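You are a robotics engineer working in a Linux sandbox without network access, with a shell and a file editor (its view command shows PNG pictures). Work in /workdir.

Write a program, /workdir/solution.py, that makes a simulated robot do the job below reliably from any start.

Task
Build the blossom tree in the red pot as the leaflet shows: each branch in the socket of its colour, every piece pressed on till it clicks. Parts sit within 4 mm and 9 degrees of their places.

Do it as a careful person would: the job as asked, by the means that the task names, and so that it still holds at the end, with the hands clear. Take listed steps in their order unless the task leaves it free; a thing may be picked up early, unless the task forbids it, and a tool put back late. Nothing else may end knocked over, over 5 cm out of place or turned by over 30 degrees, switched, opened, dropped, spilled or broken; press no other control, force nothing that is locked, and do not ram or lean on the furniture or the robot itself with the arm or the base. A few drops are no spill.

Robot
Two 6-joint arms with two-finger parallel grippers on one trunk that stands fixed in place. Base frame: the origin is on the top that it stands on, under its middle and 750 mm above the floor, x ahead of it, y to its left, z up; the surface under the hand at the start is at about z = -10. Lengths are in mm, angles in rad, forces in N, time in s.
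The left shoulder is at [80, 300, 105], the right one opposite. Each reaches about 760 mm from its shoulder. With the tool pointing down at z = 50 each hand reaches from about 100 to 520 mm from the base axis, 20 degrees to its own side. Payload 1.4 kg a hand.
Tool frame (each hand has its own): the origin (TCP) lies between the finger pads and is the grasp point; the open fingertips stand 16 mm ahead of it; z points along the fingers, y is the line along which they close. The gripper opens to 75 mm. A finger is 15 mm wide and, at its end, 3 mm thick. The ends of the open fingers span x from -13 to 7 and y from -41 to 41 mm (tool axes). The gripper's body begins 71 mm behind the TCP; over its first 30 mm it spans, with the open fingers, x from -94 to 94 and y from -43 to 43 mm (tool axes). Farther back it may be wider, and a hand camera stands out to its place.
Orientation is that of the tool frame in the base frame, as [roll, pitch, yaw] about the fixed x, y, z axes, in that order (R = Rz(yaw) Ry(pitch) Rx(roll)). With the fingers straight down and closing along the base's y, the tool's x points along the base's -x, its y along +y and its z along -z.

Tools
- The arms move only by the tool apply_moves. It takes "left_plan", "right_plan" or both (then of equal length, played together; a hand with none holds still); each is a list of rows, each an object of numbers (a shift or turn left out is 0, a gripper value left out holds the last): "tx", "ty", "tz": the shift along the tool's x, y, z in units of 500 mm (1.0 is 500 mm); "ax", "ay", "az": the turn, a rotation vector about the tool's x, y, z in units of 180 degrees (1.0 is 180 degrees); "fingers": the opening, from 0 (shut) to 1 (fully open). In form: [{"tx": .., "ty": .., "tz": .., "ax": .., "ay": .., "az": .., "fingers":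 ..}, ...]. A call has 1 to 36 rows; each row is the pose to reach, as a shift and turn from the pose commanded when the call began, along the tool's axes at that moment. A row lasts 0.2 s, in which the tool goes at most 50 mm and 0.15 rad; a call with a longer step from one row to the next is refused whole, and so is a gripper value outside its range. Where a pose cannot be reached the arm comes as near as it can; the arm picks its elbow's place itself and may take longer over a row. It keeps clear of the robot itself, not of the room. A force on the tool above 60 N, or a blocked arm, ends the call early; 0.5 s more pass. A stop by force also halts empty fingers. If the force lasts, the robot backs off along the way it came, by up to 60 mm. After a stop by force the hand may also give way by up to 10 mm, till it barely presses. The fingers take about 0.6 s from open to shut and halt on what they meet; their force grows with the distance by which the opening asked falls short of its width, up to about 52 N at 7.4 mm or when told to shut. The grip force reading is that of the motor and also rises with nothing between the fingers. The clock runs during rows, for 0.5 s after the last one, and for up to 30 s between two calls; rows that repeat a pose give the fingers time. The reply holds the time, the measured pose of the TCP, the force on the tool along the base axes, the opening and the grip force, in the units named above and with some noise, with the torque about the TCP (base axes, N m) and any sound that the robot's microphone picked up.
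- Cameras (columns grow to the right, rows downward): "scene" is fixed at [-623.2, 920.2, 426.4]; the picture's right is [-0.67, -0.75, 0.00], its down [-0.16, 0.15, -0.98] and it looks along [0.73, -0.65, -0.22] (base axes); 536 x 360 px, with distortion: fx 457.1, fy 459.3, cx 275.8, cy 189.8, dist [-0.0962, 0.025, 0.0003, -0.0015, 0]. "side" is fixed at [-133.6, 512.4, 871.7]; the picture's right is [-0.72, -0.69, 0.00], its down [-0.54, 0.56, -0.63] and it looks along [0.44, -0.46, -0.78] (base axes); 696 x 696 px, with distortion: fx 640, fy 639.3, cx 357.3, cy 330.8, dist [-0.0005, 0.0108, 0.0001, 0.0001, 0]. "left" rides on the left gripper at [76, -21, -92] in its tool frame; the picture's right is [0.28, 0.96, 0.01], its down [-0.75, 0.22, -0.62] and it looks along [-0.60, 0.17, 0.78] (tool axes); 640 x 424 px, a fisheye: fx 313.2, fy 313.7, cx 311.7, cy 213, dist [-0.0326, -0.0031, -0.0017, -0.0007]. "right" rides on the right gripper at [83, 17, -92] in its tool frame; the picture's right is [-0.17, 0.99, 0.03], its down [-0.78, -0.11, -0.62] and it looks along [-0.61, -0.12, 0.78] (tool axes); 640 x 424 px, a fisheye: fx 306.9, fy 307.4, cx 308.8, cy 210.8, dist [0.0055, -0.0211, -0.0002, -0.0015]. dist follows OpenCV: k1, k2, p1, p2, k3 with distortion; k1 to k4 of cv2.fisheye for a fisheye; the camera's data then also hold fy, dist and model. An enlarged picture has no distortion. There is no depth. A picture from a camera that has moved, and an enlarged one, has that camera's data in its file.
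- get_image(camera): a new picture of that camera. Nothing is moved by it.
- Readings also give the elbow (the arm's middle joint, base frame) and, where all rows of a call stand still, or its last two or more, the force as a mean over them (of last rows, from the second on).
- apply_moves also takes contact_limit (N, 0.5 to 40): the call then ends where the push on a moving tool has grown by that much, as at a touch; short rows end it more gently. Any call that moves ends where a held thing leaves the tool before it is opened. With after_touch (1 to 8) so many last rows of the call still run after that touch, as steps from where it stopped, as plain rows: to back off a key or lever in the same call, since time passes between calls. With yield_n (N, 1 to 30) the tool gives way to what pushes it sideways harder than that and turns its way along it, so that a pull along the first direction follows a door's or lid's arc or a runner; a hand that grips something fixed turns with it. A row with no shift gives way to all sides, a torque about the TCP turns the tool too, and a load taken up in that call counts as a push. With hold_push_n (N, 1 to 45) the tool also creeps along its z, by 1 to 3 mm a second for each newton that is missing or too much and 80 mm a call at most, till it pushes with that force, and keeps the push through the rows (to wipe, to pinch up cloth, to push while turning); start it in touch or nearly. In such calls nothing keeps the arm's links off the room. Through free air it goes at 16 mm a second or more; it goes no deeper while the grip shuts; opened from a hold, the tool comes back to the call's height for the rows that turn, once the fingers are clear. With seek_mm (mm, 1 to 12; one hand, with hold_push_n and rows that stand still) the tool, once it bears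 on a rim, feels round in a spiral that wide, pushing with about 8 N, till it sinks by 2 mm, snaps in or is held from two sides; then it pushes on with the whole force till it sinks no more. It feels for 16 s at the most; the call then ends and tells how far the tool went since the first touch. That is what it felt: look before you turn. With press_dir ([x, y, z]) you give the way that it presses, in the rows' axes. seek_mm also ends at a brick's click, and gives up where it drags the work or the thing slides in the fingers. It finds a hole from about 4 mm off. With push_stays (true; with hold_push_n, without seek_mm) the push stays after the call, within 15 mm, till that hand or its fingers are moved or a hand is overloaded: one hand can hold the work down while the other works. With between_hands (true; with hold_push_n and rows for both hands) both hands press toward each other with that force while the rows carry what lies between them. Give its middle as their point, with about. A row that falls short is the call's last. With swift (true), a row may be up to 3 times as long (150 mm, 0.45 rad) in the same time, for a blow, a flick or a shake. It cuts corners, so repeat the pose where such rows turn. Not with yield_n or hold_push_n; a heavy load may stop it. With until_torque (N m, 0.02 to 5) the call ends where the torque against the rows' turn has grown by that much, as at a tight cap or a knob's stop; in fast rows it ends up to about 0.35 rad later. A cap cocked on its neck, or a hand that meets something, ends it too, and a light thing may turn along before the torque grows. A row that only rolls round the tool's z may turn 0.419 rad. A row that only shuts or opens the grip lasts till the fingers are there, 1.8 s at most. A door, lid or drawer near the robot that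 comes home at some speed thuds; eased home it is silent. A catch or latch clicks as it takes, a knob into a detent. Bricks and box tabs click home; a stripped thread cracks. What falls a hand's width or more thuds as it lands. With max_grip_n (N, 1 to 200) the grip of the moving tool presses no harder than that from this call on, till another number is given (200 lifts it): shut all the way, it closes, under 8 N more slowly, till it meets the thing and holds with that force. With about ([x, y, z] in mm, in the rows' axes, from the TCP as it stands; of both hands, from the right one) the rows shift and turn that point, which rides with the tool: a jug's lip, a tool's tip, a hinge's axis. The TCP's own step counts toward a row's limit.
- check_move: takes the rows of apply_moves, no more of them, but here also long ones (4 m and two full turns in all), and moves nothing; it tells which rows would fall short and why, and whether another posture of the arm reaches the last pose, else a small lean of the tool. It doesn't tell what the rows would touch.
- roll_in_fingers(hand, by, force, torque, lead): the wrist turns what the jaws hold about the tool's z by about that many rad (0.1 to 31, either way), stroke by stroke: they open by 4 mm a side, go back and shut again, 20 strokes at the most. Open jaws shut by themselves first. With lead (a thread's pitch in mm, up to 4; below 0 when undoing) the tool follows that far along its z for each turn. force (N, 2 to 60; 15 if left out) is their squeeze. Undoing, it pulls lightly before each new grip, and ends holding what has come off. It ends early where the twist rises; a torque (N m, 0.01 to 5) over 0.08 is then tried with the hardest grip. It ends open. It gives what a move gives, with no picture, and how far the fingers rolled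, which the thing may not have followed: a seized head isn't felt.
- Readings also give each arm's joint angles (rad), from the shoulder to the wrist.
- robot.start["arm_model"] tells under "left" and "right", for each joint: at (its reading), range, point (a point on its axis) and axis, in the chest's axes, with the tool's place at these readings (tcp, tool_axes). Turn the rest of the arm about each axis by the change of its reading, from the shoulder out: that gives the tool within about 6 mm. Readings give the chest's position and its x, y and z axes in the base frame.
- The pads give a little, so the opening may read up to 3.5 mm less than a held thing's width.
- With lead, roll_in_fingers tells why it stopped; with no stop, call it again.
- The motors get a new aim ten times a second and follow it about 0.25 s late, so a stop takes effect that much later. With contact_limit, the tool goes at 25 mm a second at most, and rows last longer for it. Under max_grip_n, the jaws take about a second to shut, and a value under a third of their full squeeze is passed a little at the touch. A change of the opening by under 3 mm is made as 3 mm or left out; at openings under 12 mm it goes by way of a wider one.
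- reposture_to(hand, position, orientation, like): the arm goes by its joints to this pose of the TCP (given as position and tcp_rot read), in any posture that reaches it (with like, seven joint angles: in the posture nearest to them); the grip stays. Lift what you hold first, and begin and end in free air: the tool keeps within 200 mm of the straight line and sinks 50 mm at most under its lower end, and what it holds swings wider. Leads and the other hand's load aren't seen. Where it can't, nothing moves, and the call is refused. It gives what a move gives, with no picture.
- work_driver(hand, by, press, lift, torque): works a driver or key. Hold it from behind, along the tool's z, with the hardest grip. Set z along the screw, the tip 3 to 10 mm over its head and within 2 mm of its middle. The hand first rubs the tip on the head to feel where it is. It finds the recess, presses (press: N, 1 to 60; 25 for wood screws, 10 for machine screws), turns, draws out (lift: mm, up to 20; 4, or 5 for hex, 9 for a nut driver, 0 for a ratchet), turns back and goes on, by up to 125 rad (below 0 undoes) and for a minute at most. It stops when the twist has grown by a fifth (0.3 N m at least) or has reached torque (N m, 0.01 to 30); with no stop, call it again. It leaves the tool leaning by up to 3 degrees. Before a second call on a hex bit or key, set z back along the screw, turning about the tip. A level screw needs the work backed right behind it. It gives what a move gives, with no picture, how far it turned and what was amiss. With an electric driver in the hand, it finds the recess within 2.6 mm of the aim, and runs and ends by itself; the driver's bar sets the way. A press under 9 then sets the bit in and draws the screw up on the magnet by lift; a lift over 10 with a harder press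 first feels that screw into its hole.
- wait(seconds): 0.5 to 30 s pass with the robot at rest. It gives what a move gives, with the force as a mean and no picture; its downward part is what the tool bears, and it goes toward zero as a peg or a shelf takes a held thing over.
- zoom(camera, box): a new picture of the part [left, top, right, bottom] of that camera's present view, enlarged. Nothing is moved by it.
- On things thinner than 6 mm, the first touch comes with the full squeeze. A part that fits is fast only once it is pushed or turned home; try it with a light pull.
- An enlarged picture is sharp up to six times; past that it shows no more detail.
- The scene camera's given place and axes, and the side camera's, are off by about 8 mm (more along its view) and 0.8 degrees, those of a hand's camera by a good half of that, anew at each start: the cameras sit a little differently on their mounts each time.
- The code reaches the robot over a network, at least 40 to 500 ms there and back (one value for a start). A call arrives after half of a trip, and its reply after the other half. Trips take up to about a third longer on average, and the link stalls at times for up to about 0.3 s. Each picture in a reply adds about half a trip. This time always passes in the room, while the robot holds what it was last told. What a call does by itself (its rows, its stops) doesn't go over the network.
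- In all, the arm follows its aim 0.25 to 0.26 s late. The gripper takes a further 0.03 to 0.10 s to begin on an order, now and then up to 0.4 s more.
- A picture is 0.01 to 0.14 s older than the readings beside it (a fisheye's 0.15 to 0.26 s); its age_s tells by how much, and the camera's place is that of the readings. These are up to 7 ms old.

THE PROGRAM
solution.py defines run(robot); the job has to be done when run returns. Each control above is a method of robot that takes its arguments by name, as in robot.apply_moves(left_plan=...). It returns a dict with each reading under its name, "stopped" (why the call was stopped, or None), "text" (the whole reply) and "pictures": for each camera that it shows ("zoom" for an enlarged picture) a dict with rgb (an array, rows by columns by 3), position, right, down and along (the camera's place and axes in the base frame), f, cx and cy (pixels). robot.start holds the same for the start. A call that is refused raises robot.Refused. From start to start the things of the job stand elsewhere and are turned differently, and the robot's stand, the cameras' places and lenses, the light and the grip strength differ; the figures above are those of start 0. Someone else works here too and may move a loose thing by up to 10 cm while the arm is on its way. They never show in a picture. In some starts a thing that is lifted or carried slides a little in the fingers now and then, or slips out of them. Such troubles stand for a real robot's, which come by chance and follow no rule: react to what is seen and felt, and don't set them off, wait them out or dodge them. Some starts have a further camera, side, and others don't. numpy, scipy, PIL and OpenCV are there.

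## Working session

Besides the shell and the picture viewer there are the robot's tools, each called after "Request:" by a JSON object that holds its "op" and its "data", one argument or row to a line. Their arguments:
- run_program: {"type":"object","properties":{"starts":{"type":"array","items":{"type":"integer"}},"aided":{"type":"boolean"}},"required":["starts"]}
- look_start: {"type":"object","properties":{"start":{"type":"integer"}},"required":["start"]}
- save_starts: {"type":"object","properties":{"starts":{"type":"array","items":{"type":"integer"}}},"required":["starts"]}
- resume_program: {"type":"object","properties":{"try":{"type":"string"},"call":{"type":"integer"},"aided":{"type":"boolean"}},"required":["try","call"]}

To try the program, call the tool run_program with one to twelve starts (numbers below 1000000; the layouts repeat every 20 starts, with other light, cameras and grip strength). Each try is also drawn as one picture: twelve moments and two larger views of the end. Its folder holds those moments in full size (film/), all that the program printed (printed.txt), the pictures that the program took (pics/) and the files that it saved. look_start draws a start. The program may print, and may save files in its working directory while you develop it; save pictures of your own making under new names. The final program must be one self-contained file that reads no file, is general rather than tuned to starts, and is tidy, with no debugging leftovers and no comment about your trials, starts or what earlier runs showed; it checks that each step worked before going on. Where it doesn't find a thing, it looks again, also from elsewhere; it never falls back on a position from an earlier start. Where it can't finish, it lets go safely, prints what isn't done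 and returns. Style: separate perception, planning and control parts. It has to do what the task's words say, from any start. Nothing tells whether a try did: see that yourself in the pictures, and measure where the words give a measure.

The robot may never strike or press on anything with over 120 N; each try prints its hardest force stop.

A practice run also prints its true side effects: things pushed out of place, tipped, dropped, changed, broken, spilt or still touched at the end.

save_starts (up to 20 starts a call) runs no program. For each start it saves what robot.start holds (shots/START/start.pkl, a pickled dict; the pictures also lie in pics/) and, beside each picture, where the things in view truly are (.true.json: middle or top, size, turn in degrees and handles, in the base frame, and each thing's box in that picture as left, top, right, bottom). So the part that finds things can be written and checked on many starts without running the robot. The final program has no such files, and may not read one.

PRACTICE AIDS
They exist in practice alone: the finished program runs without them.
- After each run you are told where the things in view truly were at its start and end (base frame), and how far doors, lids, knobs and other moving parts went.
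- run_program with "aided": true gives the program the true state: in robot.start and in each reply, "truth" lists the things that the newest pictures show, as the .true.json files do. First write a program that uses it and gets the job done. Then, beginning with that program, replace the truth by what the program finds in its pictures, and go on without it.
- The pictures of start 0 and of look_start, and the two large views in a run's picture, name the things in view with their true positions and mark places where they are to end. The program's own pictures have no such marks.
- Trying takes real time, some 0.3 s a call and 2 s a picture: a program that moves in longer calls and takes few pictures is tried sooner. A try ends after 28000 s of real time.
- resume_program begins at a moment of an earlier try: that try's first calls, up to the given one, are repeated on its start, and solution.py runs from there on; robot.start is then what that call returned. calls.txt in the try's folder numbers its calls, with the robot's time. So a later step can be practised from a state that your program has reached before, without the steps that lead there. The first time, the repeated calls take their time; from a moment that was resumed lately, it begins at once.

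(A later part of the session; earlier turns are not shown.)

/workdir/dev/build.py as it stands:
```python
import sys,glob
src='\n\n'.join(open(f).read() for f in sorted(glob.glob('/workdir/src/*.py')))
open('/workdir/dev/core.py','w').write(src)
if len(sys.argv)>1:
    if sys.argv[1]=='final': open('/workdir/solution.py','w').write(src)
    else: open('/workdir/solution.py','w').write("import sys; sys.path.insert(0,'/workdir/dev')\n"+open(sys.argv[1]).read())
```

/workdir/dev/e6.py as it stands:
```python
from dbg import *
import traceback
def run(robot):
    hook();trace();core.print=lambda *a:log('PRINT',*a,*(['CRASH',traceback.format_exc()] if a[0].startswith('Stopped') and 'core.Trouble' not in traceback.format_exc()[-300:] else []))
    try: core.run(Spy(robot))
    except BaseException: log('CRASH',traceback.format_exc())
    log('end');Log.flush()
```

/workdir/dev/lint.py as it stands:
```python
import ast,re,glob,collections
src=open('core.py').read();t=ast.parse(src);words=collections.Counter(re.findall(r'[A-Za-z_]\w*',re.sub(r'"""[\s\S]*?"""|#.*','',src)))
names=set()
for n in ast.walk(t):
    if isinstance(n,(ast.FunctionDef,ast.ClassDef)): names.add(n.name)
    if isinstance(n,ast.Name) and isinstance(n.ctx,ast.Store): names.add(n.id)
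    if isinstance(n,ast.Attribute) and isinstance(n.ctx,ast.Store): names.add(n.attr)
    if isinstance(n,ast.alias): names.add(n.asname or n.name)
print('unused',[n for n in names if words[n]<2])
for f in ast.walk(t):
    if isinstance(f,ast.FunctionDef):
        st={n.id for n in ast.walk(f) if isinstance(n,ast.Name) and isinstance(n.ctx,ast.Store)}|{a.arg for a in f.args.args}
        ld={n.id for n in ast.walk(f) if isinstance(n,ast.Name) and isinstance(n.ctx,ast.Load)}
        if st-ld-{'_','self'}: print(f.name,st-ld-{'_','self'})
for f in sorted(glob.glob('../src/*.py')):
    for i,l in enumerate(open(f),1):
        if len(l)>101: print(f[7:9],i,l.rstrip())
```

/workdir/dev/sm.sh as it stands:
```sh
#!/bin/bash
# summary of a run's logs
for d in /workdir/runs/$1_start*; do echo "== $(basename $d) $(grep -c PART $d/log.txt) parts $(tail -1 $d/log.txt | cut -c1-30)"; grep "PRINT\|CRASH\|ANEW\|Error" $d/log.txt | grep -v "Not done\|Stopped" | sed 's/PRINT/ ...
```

Request:
{"op": "run_program", "data": {
  "starts": [11,12,5,14,7,18,4,15],
  "aided": true
}}

```text
start 11: the program ran to its end; ended at 623 s after 230 calls; force stops 0; side effects: none; picture: runs/066_start11/film.png
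truly, at the start (base frame, mm): tree trunk middle [364.0, 218.0, 81.0], turned -76.0 degrees; red banded branch middle [167.0, 456.0, 37.0], turned -47.0 degrees; blue banded branch middle [292.0, 351.0, 37.0], turned 80.0 degrees; white banded branch middle [258.0, 486.0, 37.0], turned -123.0 degrees; green banded branch middle [198.0, 335.0, 37.0], turned 153.0 degrees; yellow blossom middle [312.0, -63.0, 17.0], turned -80.0 degrees; yellow blossom middle [403.0, -170.0, 17.0], turned -82.0 degrees; yellow blossom middle [372.0, -111.0, 17.0], turned -70.0 degrees; yellow blossom middle [408.0, -291.0, 17.0], turned -79.0 degrees; green leaf sprig middle [333.0, -188.0, 17.0], turned -76.0 degrees; yellow blossom middle [337.0, -237.0, 17.0], turned -82.0 degrees; yellow blossom middle [348.0, -307.0, 17.0], turned -95.0 degrees; green leaf sprig middle [330.0, -136.0, 17.0], turned -89.0 degrees; yellow blossom middle [451.0, -149.0, 17.0], turned -68.0 degrees; yellow blossom middle [427.0, -51.0, 17.0], turned -56.0 degrees; green leaf sprig middle [443.0, -210.0, 17.0], turned -74.0 degrees
truly, at the end (base frame, mm): tree trunk middle [240.0, 166.0, 103.0], turned -98.0 degrees; red banded branch middle [167.0, 456.0, 37.0], turned -47.0 degrees; blue banded branch middle [292.0, 351.0, 37.0], turned 80.0 degrees; white banded branch middle [258.0, 486.0, 37.0], turned -123.0 degrees; green banded branch middle [198.0, 335.0, 37.0], turned 153.0 degrees; yellow blossom middle [312.0, -63.0, 17.0], turned -80.0 degrees; yellow blossom middle [403.0, -170.0, 17.0], turned -82.0 degrees; yellow blossom middle [372.0, -111.0, 17.0], turned -70.0 degrees; yellow blossom middle [408.0, -291.0, 17.0], turned -79.0 degrees; green leaf sprig middle [333.0, -188.0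, 17.0], turned -76.0 degrees; yellow blossom middle [337.0, -237.0, 17.0], turned -82.0 degrees; yellow blossom middle [348.0, -307.0, 17.0], turned -95.0 degrees; green leaf sprig middle [330.0, -136.0, 17.0], turned -89.0 degrees; yellow blossom middle [451.0, -149.0, 17.0], turned -68.0 degrees; yellow blossom middle [427.0, -51.0, 17.0], turned -56.0 degrees; green leaf sprig middle [443.0, -210.0, 17.0], turned -74.0 degrees

start 12: the program ran to its end; ended at 376 s after 153 calls; force stops 0; side effects: none; picture: runs/066_start12/film.png
truly, at the start (base frame, mm): tree trunk middle [385.0, 192.0, 75.0], turned -81.0 degrees; red banded branch middle [211.0, 446.0, 31.0], turned -53.0 degrees; blue banded branch middle [325.0, 331.0, 31.0], turned 74.0 degrees; white banded branch middle [302.0, 469.0, 31.0], turned -129.0 degrees; green banded branch middle [231.0, 323.0, 31.0], turned 147.0 degrees; yellow blossom middle [433.0, -139.0, 12.0], turned -94.0 degrees; yellow blossom middle [389.0, -192.0, 12.0], turned -84.0 degrees; yellow blossom middle [320.0, -203.0, 12.0], turned -76.0 degrees; yellow blossom middle [420.0, -73.0, 12.0], turned -93.0 degrees; green leaf sprig middle [382.0, -237.0, 12.0], turned -86.0 degrees; yellow blossom middle [310.0, -155.0, 12.0], turned -81.0 degrees; yellow blossom middle [324.0, -319.0, 12.0], turned -84.0 degrees; green leaf sprig middle [319.0, -267.0, 12.0], turned -68.0 degrees; yellow blossom middle [375.0, -142.0, 12.0], turned -82.0 degrees; yellow blossom middle [434.0, -261.0, 12.0], turned -88.0 degrees; green leaf sprig middle [401.0, -302.0, 12.0], turned -76.0 degrees
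truly, at the end (base frame, mm): tree trunk middle [249.0, 135.0, 96.0], turned -95.0 degrees; red banded branch middle [211.0, 446.0, 31.0], turned -53.0 degrees; blue banded branch middle [325.0, 331.0, 31.0], turned 74.0 degrees; white banded branch middle [302.0, 469.0, 31.0], turned -129.0 degrees; green banded branch middle [231.0, 323.0, 31.0], turned 147.0 degrees; yellow blossom middle [433.0, -139.0, 12.0], turned -94.0 degrees; yellow blossom middle [389.0, -192.0, 12.0], turned -84.0 degrees; yellow blossom middle [320.0, -203.0, 12.0], turned -76.0 degrees; yellow blossom middle [420.0, -73.0, 12.0], turned -93.0 degrees; green leaf sprig middle [382.0, -237.0, 12.0], turned -86.0 degrees; yellow blossom middle [310.0, -155.0, 12.0], turned -81.0 degrees; yellow blossom middle [324.0, -319.0, 12.0], turned -84.0 degrees; green leaf sprig middle [319.0, -267.0, 12.0], turned -68.0 degrees; yellow blossom middle [375.0, -142.0, 12.0], turned -82.0 degrees; yellow blossom middle [434.0, -261.0, 12.0], turned -88.0 degrees; green leaf sprig middle [401.0, -302.0, 12.0], turned -76.0 degrees

start 5: the program ran to its end; ended at 1194 s after 406 calls; force stops 0; side effects: none; picture: runs/066_start5/film.png
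truly, at the start (base frame, mm): tree trunk middle [344.0, 76.0, 78.0], turned -92.0 degrees; red banded branch middle [220.0, 358.0, 34.0], turned -64.0 degrees; blue banded branch middle [312.0, 224.0, 34.0], turned 63.0 degrees; white banded branch middle [316.0, 363.0, 34.0], turned -140.0 degrees; green banded branch middle [217.0, 234.0, 34.0], turned 136.0 degrees; yellow blossom middle [215.0, -177.0, 14.0], turned -107.0 degrees; yellow blossom middle [186.0, -374.0, 14.0], turned -85.0 degrees; yellow blossom middle [211.0, -311.0, 14.0], turned -88.0 degrees; yellow blossom middle [276.0, -419.0, 14.0], turned -76.0 degrees; green leaf sprig middle [295.0, -345.0, 14.0], turned -101.0 degrees; yellow blossom middle [270.0, -191.0, 14.0], turned -85.0 degrees; yellow blossom middle [243.0, -385.0, 14.0], turned -90.0 degrees; green leaf sprig middle [268.0, -300.0, 14.0], turned -98.0 degrees; yellow blossom middle [333.0, -194.0, 14.0], turned -90.0 degrees; yellow blossom middle [208.0, -417.0, 14.0], turned -81.0 degrees; green leaf sprig middle [208.0, -255.0, 14.0], turned -96.0 degrees
truly, at the end (base frame, mm): tree trunk middle [202.0, 67.0, 100.0], turned -102.0 degrees; red banded branch middle [220.0, 358.0, 34.0], turned -64.0 degrees; blue banded branch middle [179.0, 145.0, 108.0], turned -102.0 degrees; white banded branch middle [316.0, 363.0, 34.0], turned -140.0 degrees; green banded branch middle [215.0, 232.0, 32.0], turned 136.0 degrees; yellow blossom middle [215.0, -177.0, 14.0], turned -107.0 degrees; yellow blossom middle [186.0, -374.0, 14.0], turned -85.0 degrees; yellow blossom middle [211.0, -311.0, 14.0], turned -88.0 degrees; yellow blossom middle [276.0, -419.0, 14.0], turned -76.0 degrees; green leaf sprig middle [295.0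, -345.0, 14.0], turned -101.0 degrees; yellow blossom middle [270.0, -191.0, 14.0], turned -85.0 degrees; yellow blossom middle [243.0, -385.0, 14.0], turned -90.0 degrees; green leaf sprig middle [268.0, -300.0, 14.0], turned -98.0 degrees; yellow blossom middle [401.0, -307.0, 3.0], turned 117.0 degrees; yellow blossom middle [208.0, -417.0, 14.0], turned -81.0 degrees; green leaf sprig middle [208.0, -255.0, 14.0], turned -96.0 degrees

start 14: the program ran to its end; ended at 494 s after 187 calls; force stops 0; side effects: none; picture: runs/066_start14/film.png
truly, at the start (base frame, mm): tree trunk middle [397.0, 119.0, 78.0], turned -93.0 degrees; red banded branch middle [282.0, 406.0, 35.0], turned -65.0 degrees; blue banded branch middle [368.0, 269.0, 35.0], turned 62.0 degrees; white banded branch middle [376.0, 408.0, 35.0], turned -141.0 degrees; green banded branch middle [275.0, 281.0, 35.0], turned 135.0 degrees; yellow blossom middle [311.0, -262.0, 16.0], turned -77.0 degrees; yellow blossom middle [228.0, -323.0, 16.0], turned -79.0 degrees; yellow blossom middle [305.0, -215.0, 16.0], turned -95.0 degrees; yellow blossom middle [295.0, -387.0, 16.0], turned -103.0 degrees; green leaf sprig middle [256.0, -214.0, 16.0], turned -90.0 degrees; yellow blossom middle [366.0, -268.0, 16.0], turned -96.0 degrees; yellow blossom middle [245.0, -380.0, 16.0], turned -101.0 degrees; green leaf sprig middle [364.0, -196.0, 16.0], turned -90.0 degrees; yellow blossom middle [355.0, -149.0, 16.0], turned -79.0 degrees; yellow blossom middle [251.0, -273.0, 16.0], turned -98.0 degrees; green leaf sprig middle [339.0, -339.0, 16.0], turned -88.0 degrees
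truly, at the end (base frame, mm): tree trunk middle [260.0, 96.0, 99.0], turned -95.0 degrees; red banded branch middle [282.0, 406.0, 35.0], turned -65.0 degrees; blue banded branch middle [368.0, 269.0, 35.0], turned 62.0 degrees; white banded branch middle [376.0, 408.0, 35.0], turned -141.0 degrees; green banded branch middle [275.0, 281.0, 35.0], turned 135.0 degrees; yellow blossom middle [311.0, -262.0, 16.0], turned -77.0 degrees; yellow blossom middle [228.0, -323.0, 16.0], turned -79.0 degrees; yellow blossom middle [305.0, -215.0, 16.0], turned -95.0 degrees; yellow blossom middle [295.0, -387.0, 16.0], turned -103.0 degrees; green leaf sprig middle [256.0, -214.0, 16.0], turned -90.0 degrees; yellow blossom middle [366.0, -268.0, 16.0], turned -96.0 degrees; yellow blossom middle [245.0, -380.0, 16.0], turned -101.0 degrees; green leaf sprig middle [364.0, -196.0, 16.0], turned -90.0 degrees; yellow blossom middle [355.0, -149.0, 16.0], turned -79.0 degrees; yellow blossom middle [251.0, -273.0, 16.0], turned -98.0 degrees; green leaf sprig middle [339.0, -339.0, 16.0], turned -88.0 degrees

start 7: the program ran to its end; ended at 525 s after 223 calls; force stops 0; side effects: none; picture: runs/066_start7/film.png
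truly, at the start (base frame, mm): tree trunk middle [417.0, 42.0, 88.0], turned -101.0 degrees; red banded branch middle [338.0, 340.0, 42.0], turned -73.0 degrees; blue banded branch middle [409.0, 192.0, 42.0], turned 54.0 degrees; white banded branch middle [436.0, 329.0, 42.0], turned -149.0 degrees; green banded branch middle [315.0, 218.0, 42.0], turned 127.0 degrees; yellow blossom middle [235.0, -190.0, 22.0], turned -100.0 degrees; yellow blossom middle [213.0, -370.0, 22.0], turned -113.0 degrees; yellow blossom middle [271.0, -266.0, 22.0], turned -108.0 degrees; yellow blossom middle [347.0, -266.0, 22.0], turned -88.0 degrees; green leaf sprig middle [285.0, -215.0, 22.0], turned -93.0 degrees; yellow blossom middle [219.0, -265.0, 22.0], turned -96.0 degrees; yellow blossom middle [345.0, -326.0, 22.0], turned -93.0 degrees; green leaf sprig middle [258.0, -443.0, 22.0], turned -104.0 degrees; yellow blossom middle [341.0, -215.0, 22.0], turned -116.0 degrees; yellow blossom middle [198.0, -315.0, 22.0], turned -92.0 degrees; green leaf sprig middle [308.0, -375.0, 22.0], turned -98.0 degrees
truly, at the end (base frame, mm): tree trunk middle [279.0, 38.0, 110.0], turned -102.0 degrees; red banded branch middle [338.0, 340.0, 42.0], turned -73.0 degrees; blue banded branch middle [409.0, 192.0, 42.0], turned 54.0 degrees; white banded branch middle [436.0, 329.0, 42.0], turned -149.0 degrees; green banded branch middle [315.0, 218.0, 42.0], turned 127.0 degrees; yellow blossom middle [235.0, -190.0, 22.0], turned -100.0 degrees; yellow blossom middle [213.0, -370.0, 22.0], turned -113.0 degrees; yellow blossom middle [271.0, -266.0, 22.0], turned -108.0 degrees; yellow blossom middle [347.0, -266.0, 22.0], turned -88.0 degrees; green leaf sprig middle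 [285.0, -215.0, 22.0], turned -93.0 degrees; yellow blossom middle [219.0, -265.0, 22.0], turned -96.0 degrees; yellow blossom middle [345.0, -326.0, 22.0], turned -93.0 degrees; green leaf sprig middle [258.0, -443.0, 22.0], turned -104.0 degrees; yellow blossom middle [341.0, -215.0, 22.0], turned -116.0 degrees; yellow blossom middle [198.0, -315.0, 22.0], turned -92.0 degrees; green leaf sprig middle [308.0, -375.0, 22.0], turned -98.0 degrees

start 18: the program ran to its end; ended at 447 s after 165 calls; force stops 0; side effects: none; picture: runs/066_start18/film.png
truly, at the start (base frame, mm): tree trunk middle [376.0, 220.0, 75.0], turned -77.0 degrees; red banded branch middle [189.0, 467.0, 34.0], turned -49.0 degrees; blue banded branch middle [305.0, 357.0, 34.0], turned 78.0 degrees; white banded branch middle [274.0, 493.0, 33.0], turned -125.0 degrees; green banded branch middle [216.0, 345.0, 33.0], turned 151.0 degrees; yellow blossom middle [315.0, -70.0, 15.0], turned -72.0 degrees; yellow blossom middle [382.0, -161.0, 15.0], turned -75.0 degrees; yellow blossom middle [382.0, -114.0, 15.0], turned -90.0 degrees; yellow blossom middle [405.0, -267.0, 15.0], turned -67.0 degrees; green leaf sprig middle [362.0, -276.0, 15.0], turned -68.0 degrees; yellow blossom middle [335.0, -112.0, 15.0], turned -93.0 degrees; yellow blossom middle [428.0, -150.0, 15.0], turned -66.0 degrees; green leaf sprig middle [335.0, -240.0, 15.0], turned -64.0 degrees; yellow blossom middle [345.0, -188.0, 15.0], turned -81.0 degrees; yellow blossom middle [453.0, -235.0, 15.0], turned -81.0 degrees; green leaf sprig middle [430.0, -48.0, 15.0], turned -65.0 degrees
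truly, at the end (base frame, mm): tree trunk middle [268.0, 155.0, 95.0], turned -92.0 degrees; red banded branch middle [189.0, 467.0, 34.0], turned -49.0 degrees; blue banded branch middle [305.0, 357.0, 34.0], turned 78.0 degrees; white banded branch middle [274.0, 493.0, 33.0], turned -125.0 degrees; green banded branch middle [216.0, 345.0, 33.0], turned 151.0 degrees; yellow blossom middle [315.0, -70.0, 15.0], turned -72.0 degrees; yellow blossom middle [382.0, -161.0, 15.0], turned -75.0 degrees; yellow blossom middle [382.0, -114.0, 15.0], turned -90.0 degrees; yellow blossom middle [405.0, -267.0, 15.0], turned -67.0 degrees; green leaf sprig middle [362.0, -276.0, 15.0], turned -68.0 degrees; yellow blossom middle [335.0, -112.0, 15.0], turned -93.0 degrees; yellow blossom middle [428.0, -150.0, 15.0], turned -66.0 degrees; green leaf sprig middle [335.0, -240.0, 15.0], turned -64.0 degrees; yellow blossom middle [345.0, -188.0, 15.0], turned -81.0 degrees; yellow blossom middle [453.0, -235.0, 15.0], turned -81.0 degrees; green leaf sprig middle [430.0, -48.0, 15.0], turned -65.0 degrees

start 4: the program ran to its end; ended at 589 s after 220 calls; force stops 0; side effects: none; picture: runs/066_start4/film.png
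truly, at the start (base frame, mm): tree trunk middle [394.0, 94.0, 78.0], turned -93.0 degrees; red banded branch middle [283.0, 383.0, 37.0], turned -65.0 degrees; blue banded branch middle [363.0, 246.0, 37.0], turned 62.0 degrees; white banded branch middle [371.0, 385.0, 37.0], turned -141.0 degrees; green banded branch middle [275.0, 258.0, 37.0], turned 135.0 degrees; yellow blossom middle [261.0, -168.0, 19.0], turned -104.0 degrees; yellow blossom middle [245.0, -283.0, 19.0], turned -93.0 degrees; yellow blossom middle [295.0, -339.0, 19.0], turned -93.0 degrees; yellow blossom middle [300.0, -387.0, 19.0], turned -87.0 degrees; green leaf sprig middle [228.0, -396.0, 19.0], turned -103.0 degrees; yellow blossom middle [367.0, -226.0, 19.0], turned -76.0 degrees; yellow blossom middle [352.0, -282.0, 19.0], turned -93.0 degrees; green leaf sprig middle [257.0, -238.0, 19.0], turned -88.0 degrees; yellow blossom middle [302.0, -296.0, 19.0], turned -91.0 degrees; yellow blossom middle [335.0, -355.0, 19.0], turned -82.0 degrees; green leaf sprig middle [249.0, -328.0, 19.0], turned -82.0 degrees
truly, at the end (base frame, mm): tree trunk middle [260.0, 69.0, 98.0], turned -95.0 degrees; red banded branch middle [283.0, 383.0, 37.0], turned -65.0 degrees; blue banded branch middle [230.0, 138.0, 106.0], turned -95.0 degrees; white banded branch middle [371.0, 385.0, 37.0], turned -141.0 degrees; green banded branch middle [275.0, 258.0, 37.0], turned 135.0 degrees; yellow blossom middle [261.0, -168.0, 19.0], turned -104.0 degrees; yellow blossom middle [245.0, -283.0, 19.0], turned -93.0 degrees; yellow blossom middle [295.0, -339.0, 19.0], turned -93.0 degrees; yellow blossom middle [300.0, -387.0, 19.0], turned -87.0 degrees; green leaf sprig middle [228.0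, -396.0, 19.0], turned -103.0 degrees; yellow blossom middle [367.0, -226.0, 19.0], turned -76.0 degrees; yellow blossom middle [352.0, -282.0, 19.0], turned -93.0 degrees; green leaf sprig middle [257.0, -238.0, 19.0], turned -88.0 degrees; yellow blossom middle [302.0, -296.0, 19.0], turned -91.0 degrees; yellow blossom middle [335.0, -355.0, 19.0], turned -82.0 degrees; green leaf sprig middle [249.0, -328.0, 19.0], turned -82.0 degrees

start 15: the program ran to its end; ended at 813 s after 292 calls; force stops 0; side effects: none; picture: runs/066_start15/film.png
truly, at the start (base frame, mm): tree trunk middle [379.0, 181.0, 81.0], turned -82.0 degrees; red banded branch middle [211.0, 441.0, 39.0], turned -54.0 degrees; blue banded branch middle [320.0, 323.0, 39.0], turned 73.0 degrees; white banded branch middle [300.0, 461.0, 39.0], turned -130.0 degrees; green banded branch middle [229.0, 317.0, 38.0], turned 146.0 degrees; yellow blossom middle [419.0, -145.0, 20.0], turned -84.0 degrees; yellow blossom middle [410.0, -100.0, 20.0], turned -90.0 degrees; yellow blossom middle [420.0, -195.0, 20.0], turned -79.0 degrees; yellow blossom middle [367.0, -152.0, 20.0], turned -78.0 degrees; green leaf sprig middle [316.0, -318.0, 20.0], turned -97.0 degrees; yellow blossom middle [299.0, -156.0, 20.0], turned -84.0 degrees; yellow blossom middle [348.0, -205.0, 20.0], turned -66.0 degrees; green leaf sprig middle [374.0, -306.0, 20.0], turned -66.0 degrees; yellow blossom middle [301.0, -230.0, 20.0], turned -86.0 degrees; yellow blossom middle [431.0, -258.0, 20.0], turned -86.0 degrees; green leaf sprig middle [324.0, -272.0, 20.0], turned -78.0 degrees
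truly, at the end (base frame, mm): tree trunk middle [257.0, 170.0, 101.0], turned -99.0 degrees; red banded branch middle [206.0, 108.0, 99.0], turned -100.0 degrees; blue banded branch middle [231.0, 243.0, 109.0], turned -99.0 degrees; white banded branch middle [301.0, 461.0, 38.0], turned -130.0 degrees; green banded branch middle [229.0, 317.0, 38.0], turned 146.0 degrees; yellow blossom middle [419.0, -145.0, 20.0], turned -84.0 degrees; yellow blossom middle [410.0, -100.0, 20.0], turned -90.0 degrees; yellow blossom middle [420.0, -195.0, 20.0], turned -79.0 degrees; yellow blossom middle [367.0, -152.0, 20.0], turned -78.0 degrees; green leaf sprig middle [316.0, -318.0, 20.0], turned -97.0 degrees; yellow blossom middle [299.0, -156.0, 20.0], turned -84.0 degrees; yellow blossom middle [348.0, -205.0, 20.0], turned -66.0 degrees; green leaf sprig middle [374.0, -306.0, 20.0], turned -66.0 degrees; yellow blossom middle [301.0, -230.0, 20.0], turned -86.0 degrees; yellow blossom middle [431.0, -258.0, 20.0], turned -86.0 degrees; green leaf sprig middle [324.0, -272.0, 20.0], turned -78.0 degrees
```

```bash
cd /workdir/dev; ./sm.sh 066 110 7; grep -c "RELAY" ../runs/066_*/log.txt | tr '\n' ' '; grep -l "Stopped" ../runs/066_*/log.txt
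```

```text
== 066_start11 1 parts [230 623s 936] end
93  trunk: the held thing left the tool (injected)
131  trunk: the trunk did not stay as it was put
== 066_start12 1 parts [153 376s 645] end
93  trunk: the held thing left the tool (injected)
== 066_start14 1 parts [187 494s 694] end
94  trunk: the held thing left the tool (injected)
== 066_start15 3 parts [292 813s 1197] end
175  red: the held thing left the tool (injected)
209  red: the red did not stay as it was put
== 066_start18 1 parts [165 447s 682] end
93  trunk: the held thing left the tool (injected)
== 066_start4 2 parts [220 589s 897] end
121  blue: the held thing left the tool (injected)
== 066_start5 2 parts [406 1194s 1585] end
129  blue: the held thing left the tool (injected)
156  blue: the right hand has no free way
172  blue: the blue did not stay as it was put
210  blue: the blue did not stay as it was put
262  blue: the blue did not stay as it was put
301  blue: the blue did not stay as it was put
318  blue: there is too little room to grip the blue
== 066_start7 1 parts [223 525s 706] end
93  trunk: the held thing left the tool (injected)
162  trunk: the trunk does not go on
../runs/066_start11/log.txt:3 ../runs/066_start12/log.txt:0 ../runs/066_start14/log.txt:2 ../runs/066_start15/log.txt:2 ../runs/066_start18/log.txt:1 ../runs/066_start4/log.txt:2 ../runs/066_start5/log.txt:5 ../runs/066_start7/log.txt:2 
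```

```bash
cd /workdir; cp -r src dev/src_067; cd dev; python3 build.py final; python3 lint.py; cp ../solution.py sol_067.py; wc ../solution.py; tail -60 ../solution.py
```

```text
unused []
  2871  15813 137892 ../solution.py
            return
        crew, thing, carrier = self.crew, part.thing, self.free_hands(part)
        if isinstance(trouble, Cramped):
            part.brush = min(part.brush + 2, 6)
            self.survey.find_leaflet()
        if carrier and (isinstance(trouble, BadGrip)
                        or not self.fitter.see(carrier, part, 2, 5 * DEG)):
            part.bad_grips.append(inverse(thing.local))
            self.put_back(part)
        if part.holder and (carrier or part.placed):
            self.survey.find_tree(self.pot, crew.other(carrier))
        if part.holder and part.placed and not part.clicked() and not self.fitter.is_seated(part):
            part.placed = False
            thing.hand_to(None)
        if thing.holder is None and not thing.turn_known:
            if thing in self.flowers:
                self.survey.missed_at.append(thing.centre())
                self.find_flowers([flower for flower in self.flowers
                                   if not (flower.holder or flower.turn_known)])
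            elif not self.fitter.look_at(part, enough=0.7):
                self.survey.find_fallen(thing)

    def mount(self, part):
        trouble = None
        for _ in range(ATTEMPTS):
            try:
                if trouble:
                    self.recover(part, trouble)
                return self.advance(part)
            except Trouble as error:
                print(f"{part.name}: {error}")
                trouble = error
        raise Trouble(f"the {part.name} could not be fitted")

    def build(self):
        while self.todo:
            self.mount(self.todo[0])
            self.todo.pop(0)

    def leave(self):
        """Puts down what is still held and takes both hands clear."""
        for part in self.todo[:1]:
            with suppress(Trouble):
                if self.free_hands(part):
                    self.put_back(part)
        for step in (self.crew.let_go, self.crew.back_off, self.crew.park):
            for hand in self.crew.hands:
                with suppress(Trouble):
                    step(hand)


def run(robot):
    builder = Builder(robot)
    try:
        builder.take_stock()
        builder.build()
    except Exception as trouble:
        print(f"Stopped: {trouble}.")
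        print("Not done:", ", ".join(part.name for part in builder.todo) or "the whole tree")
    builder.leave()
```

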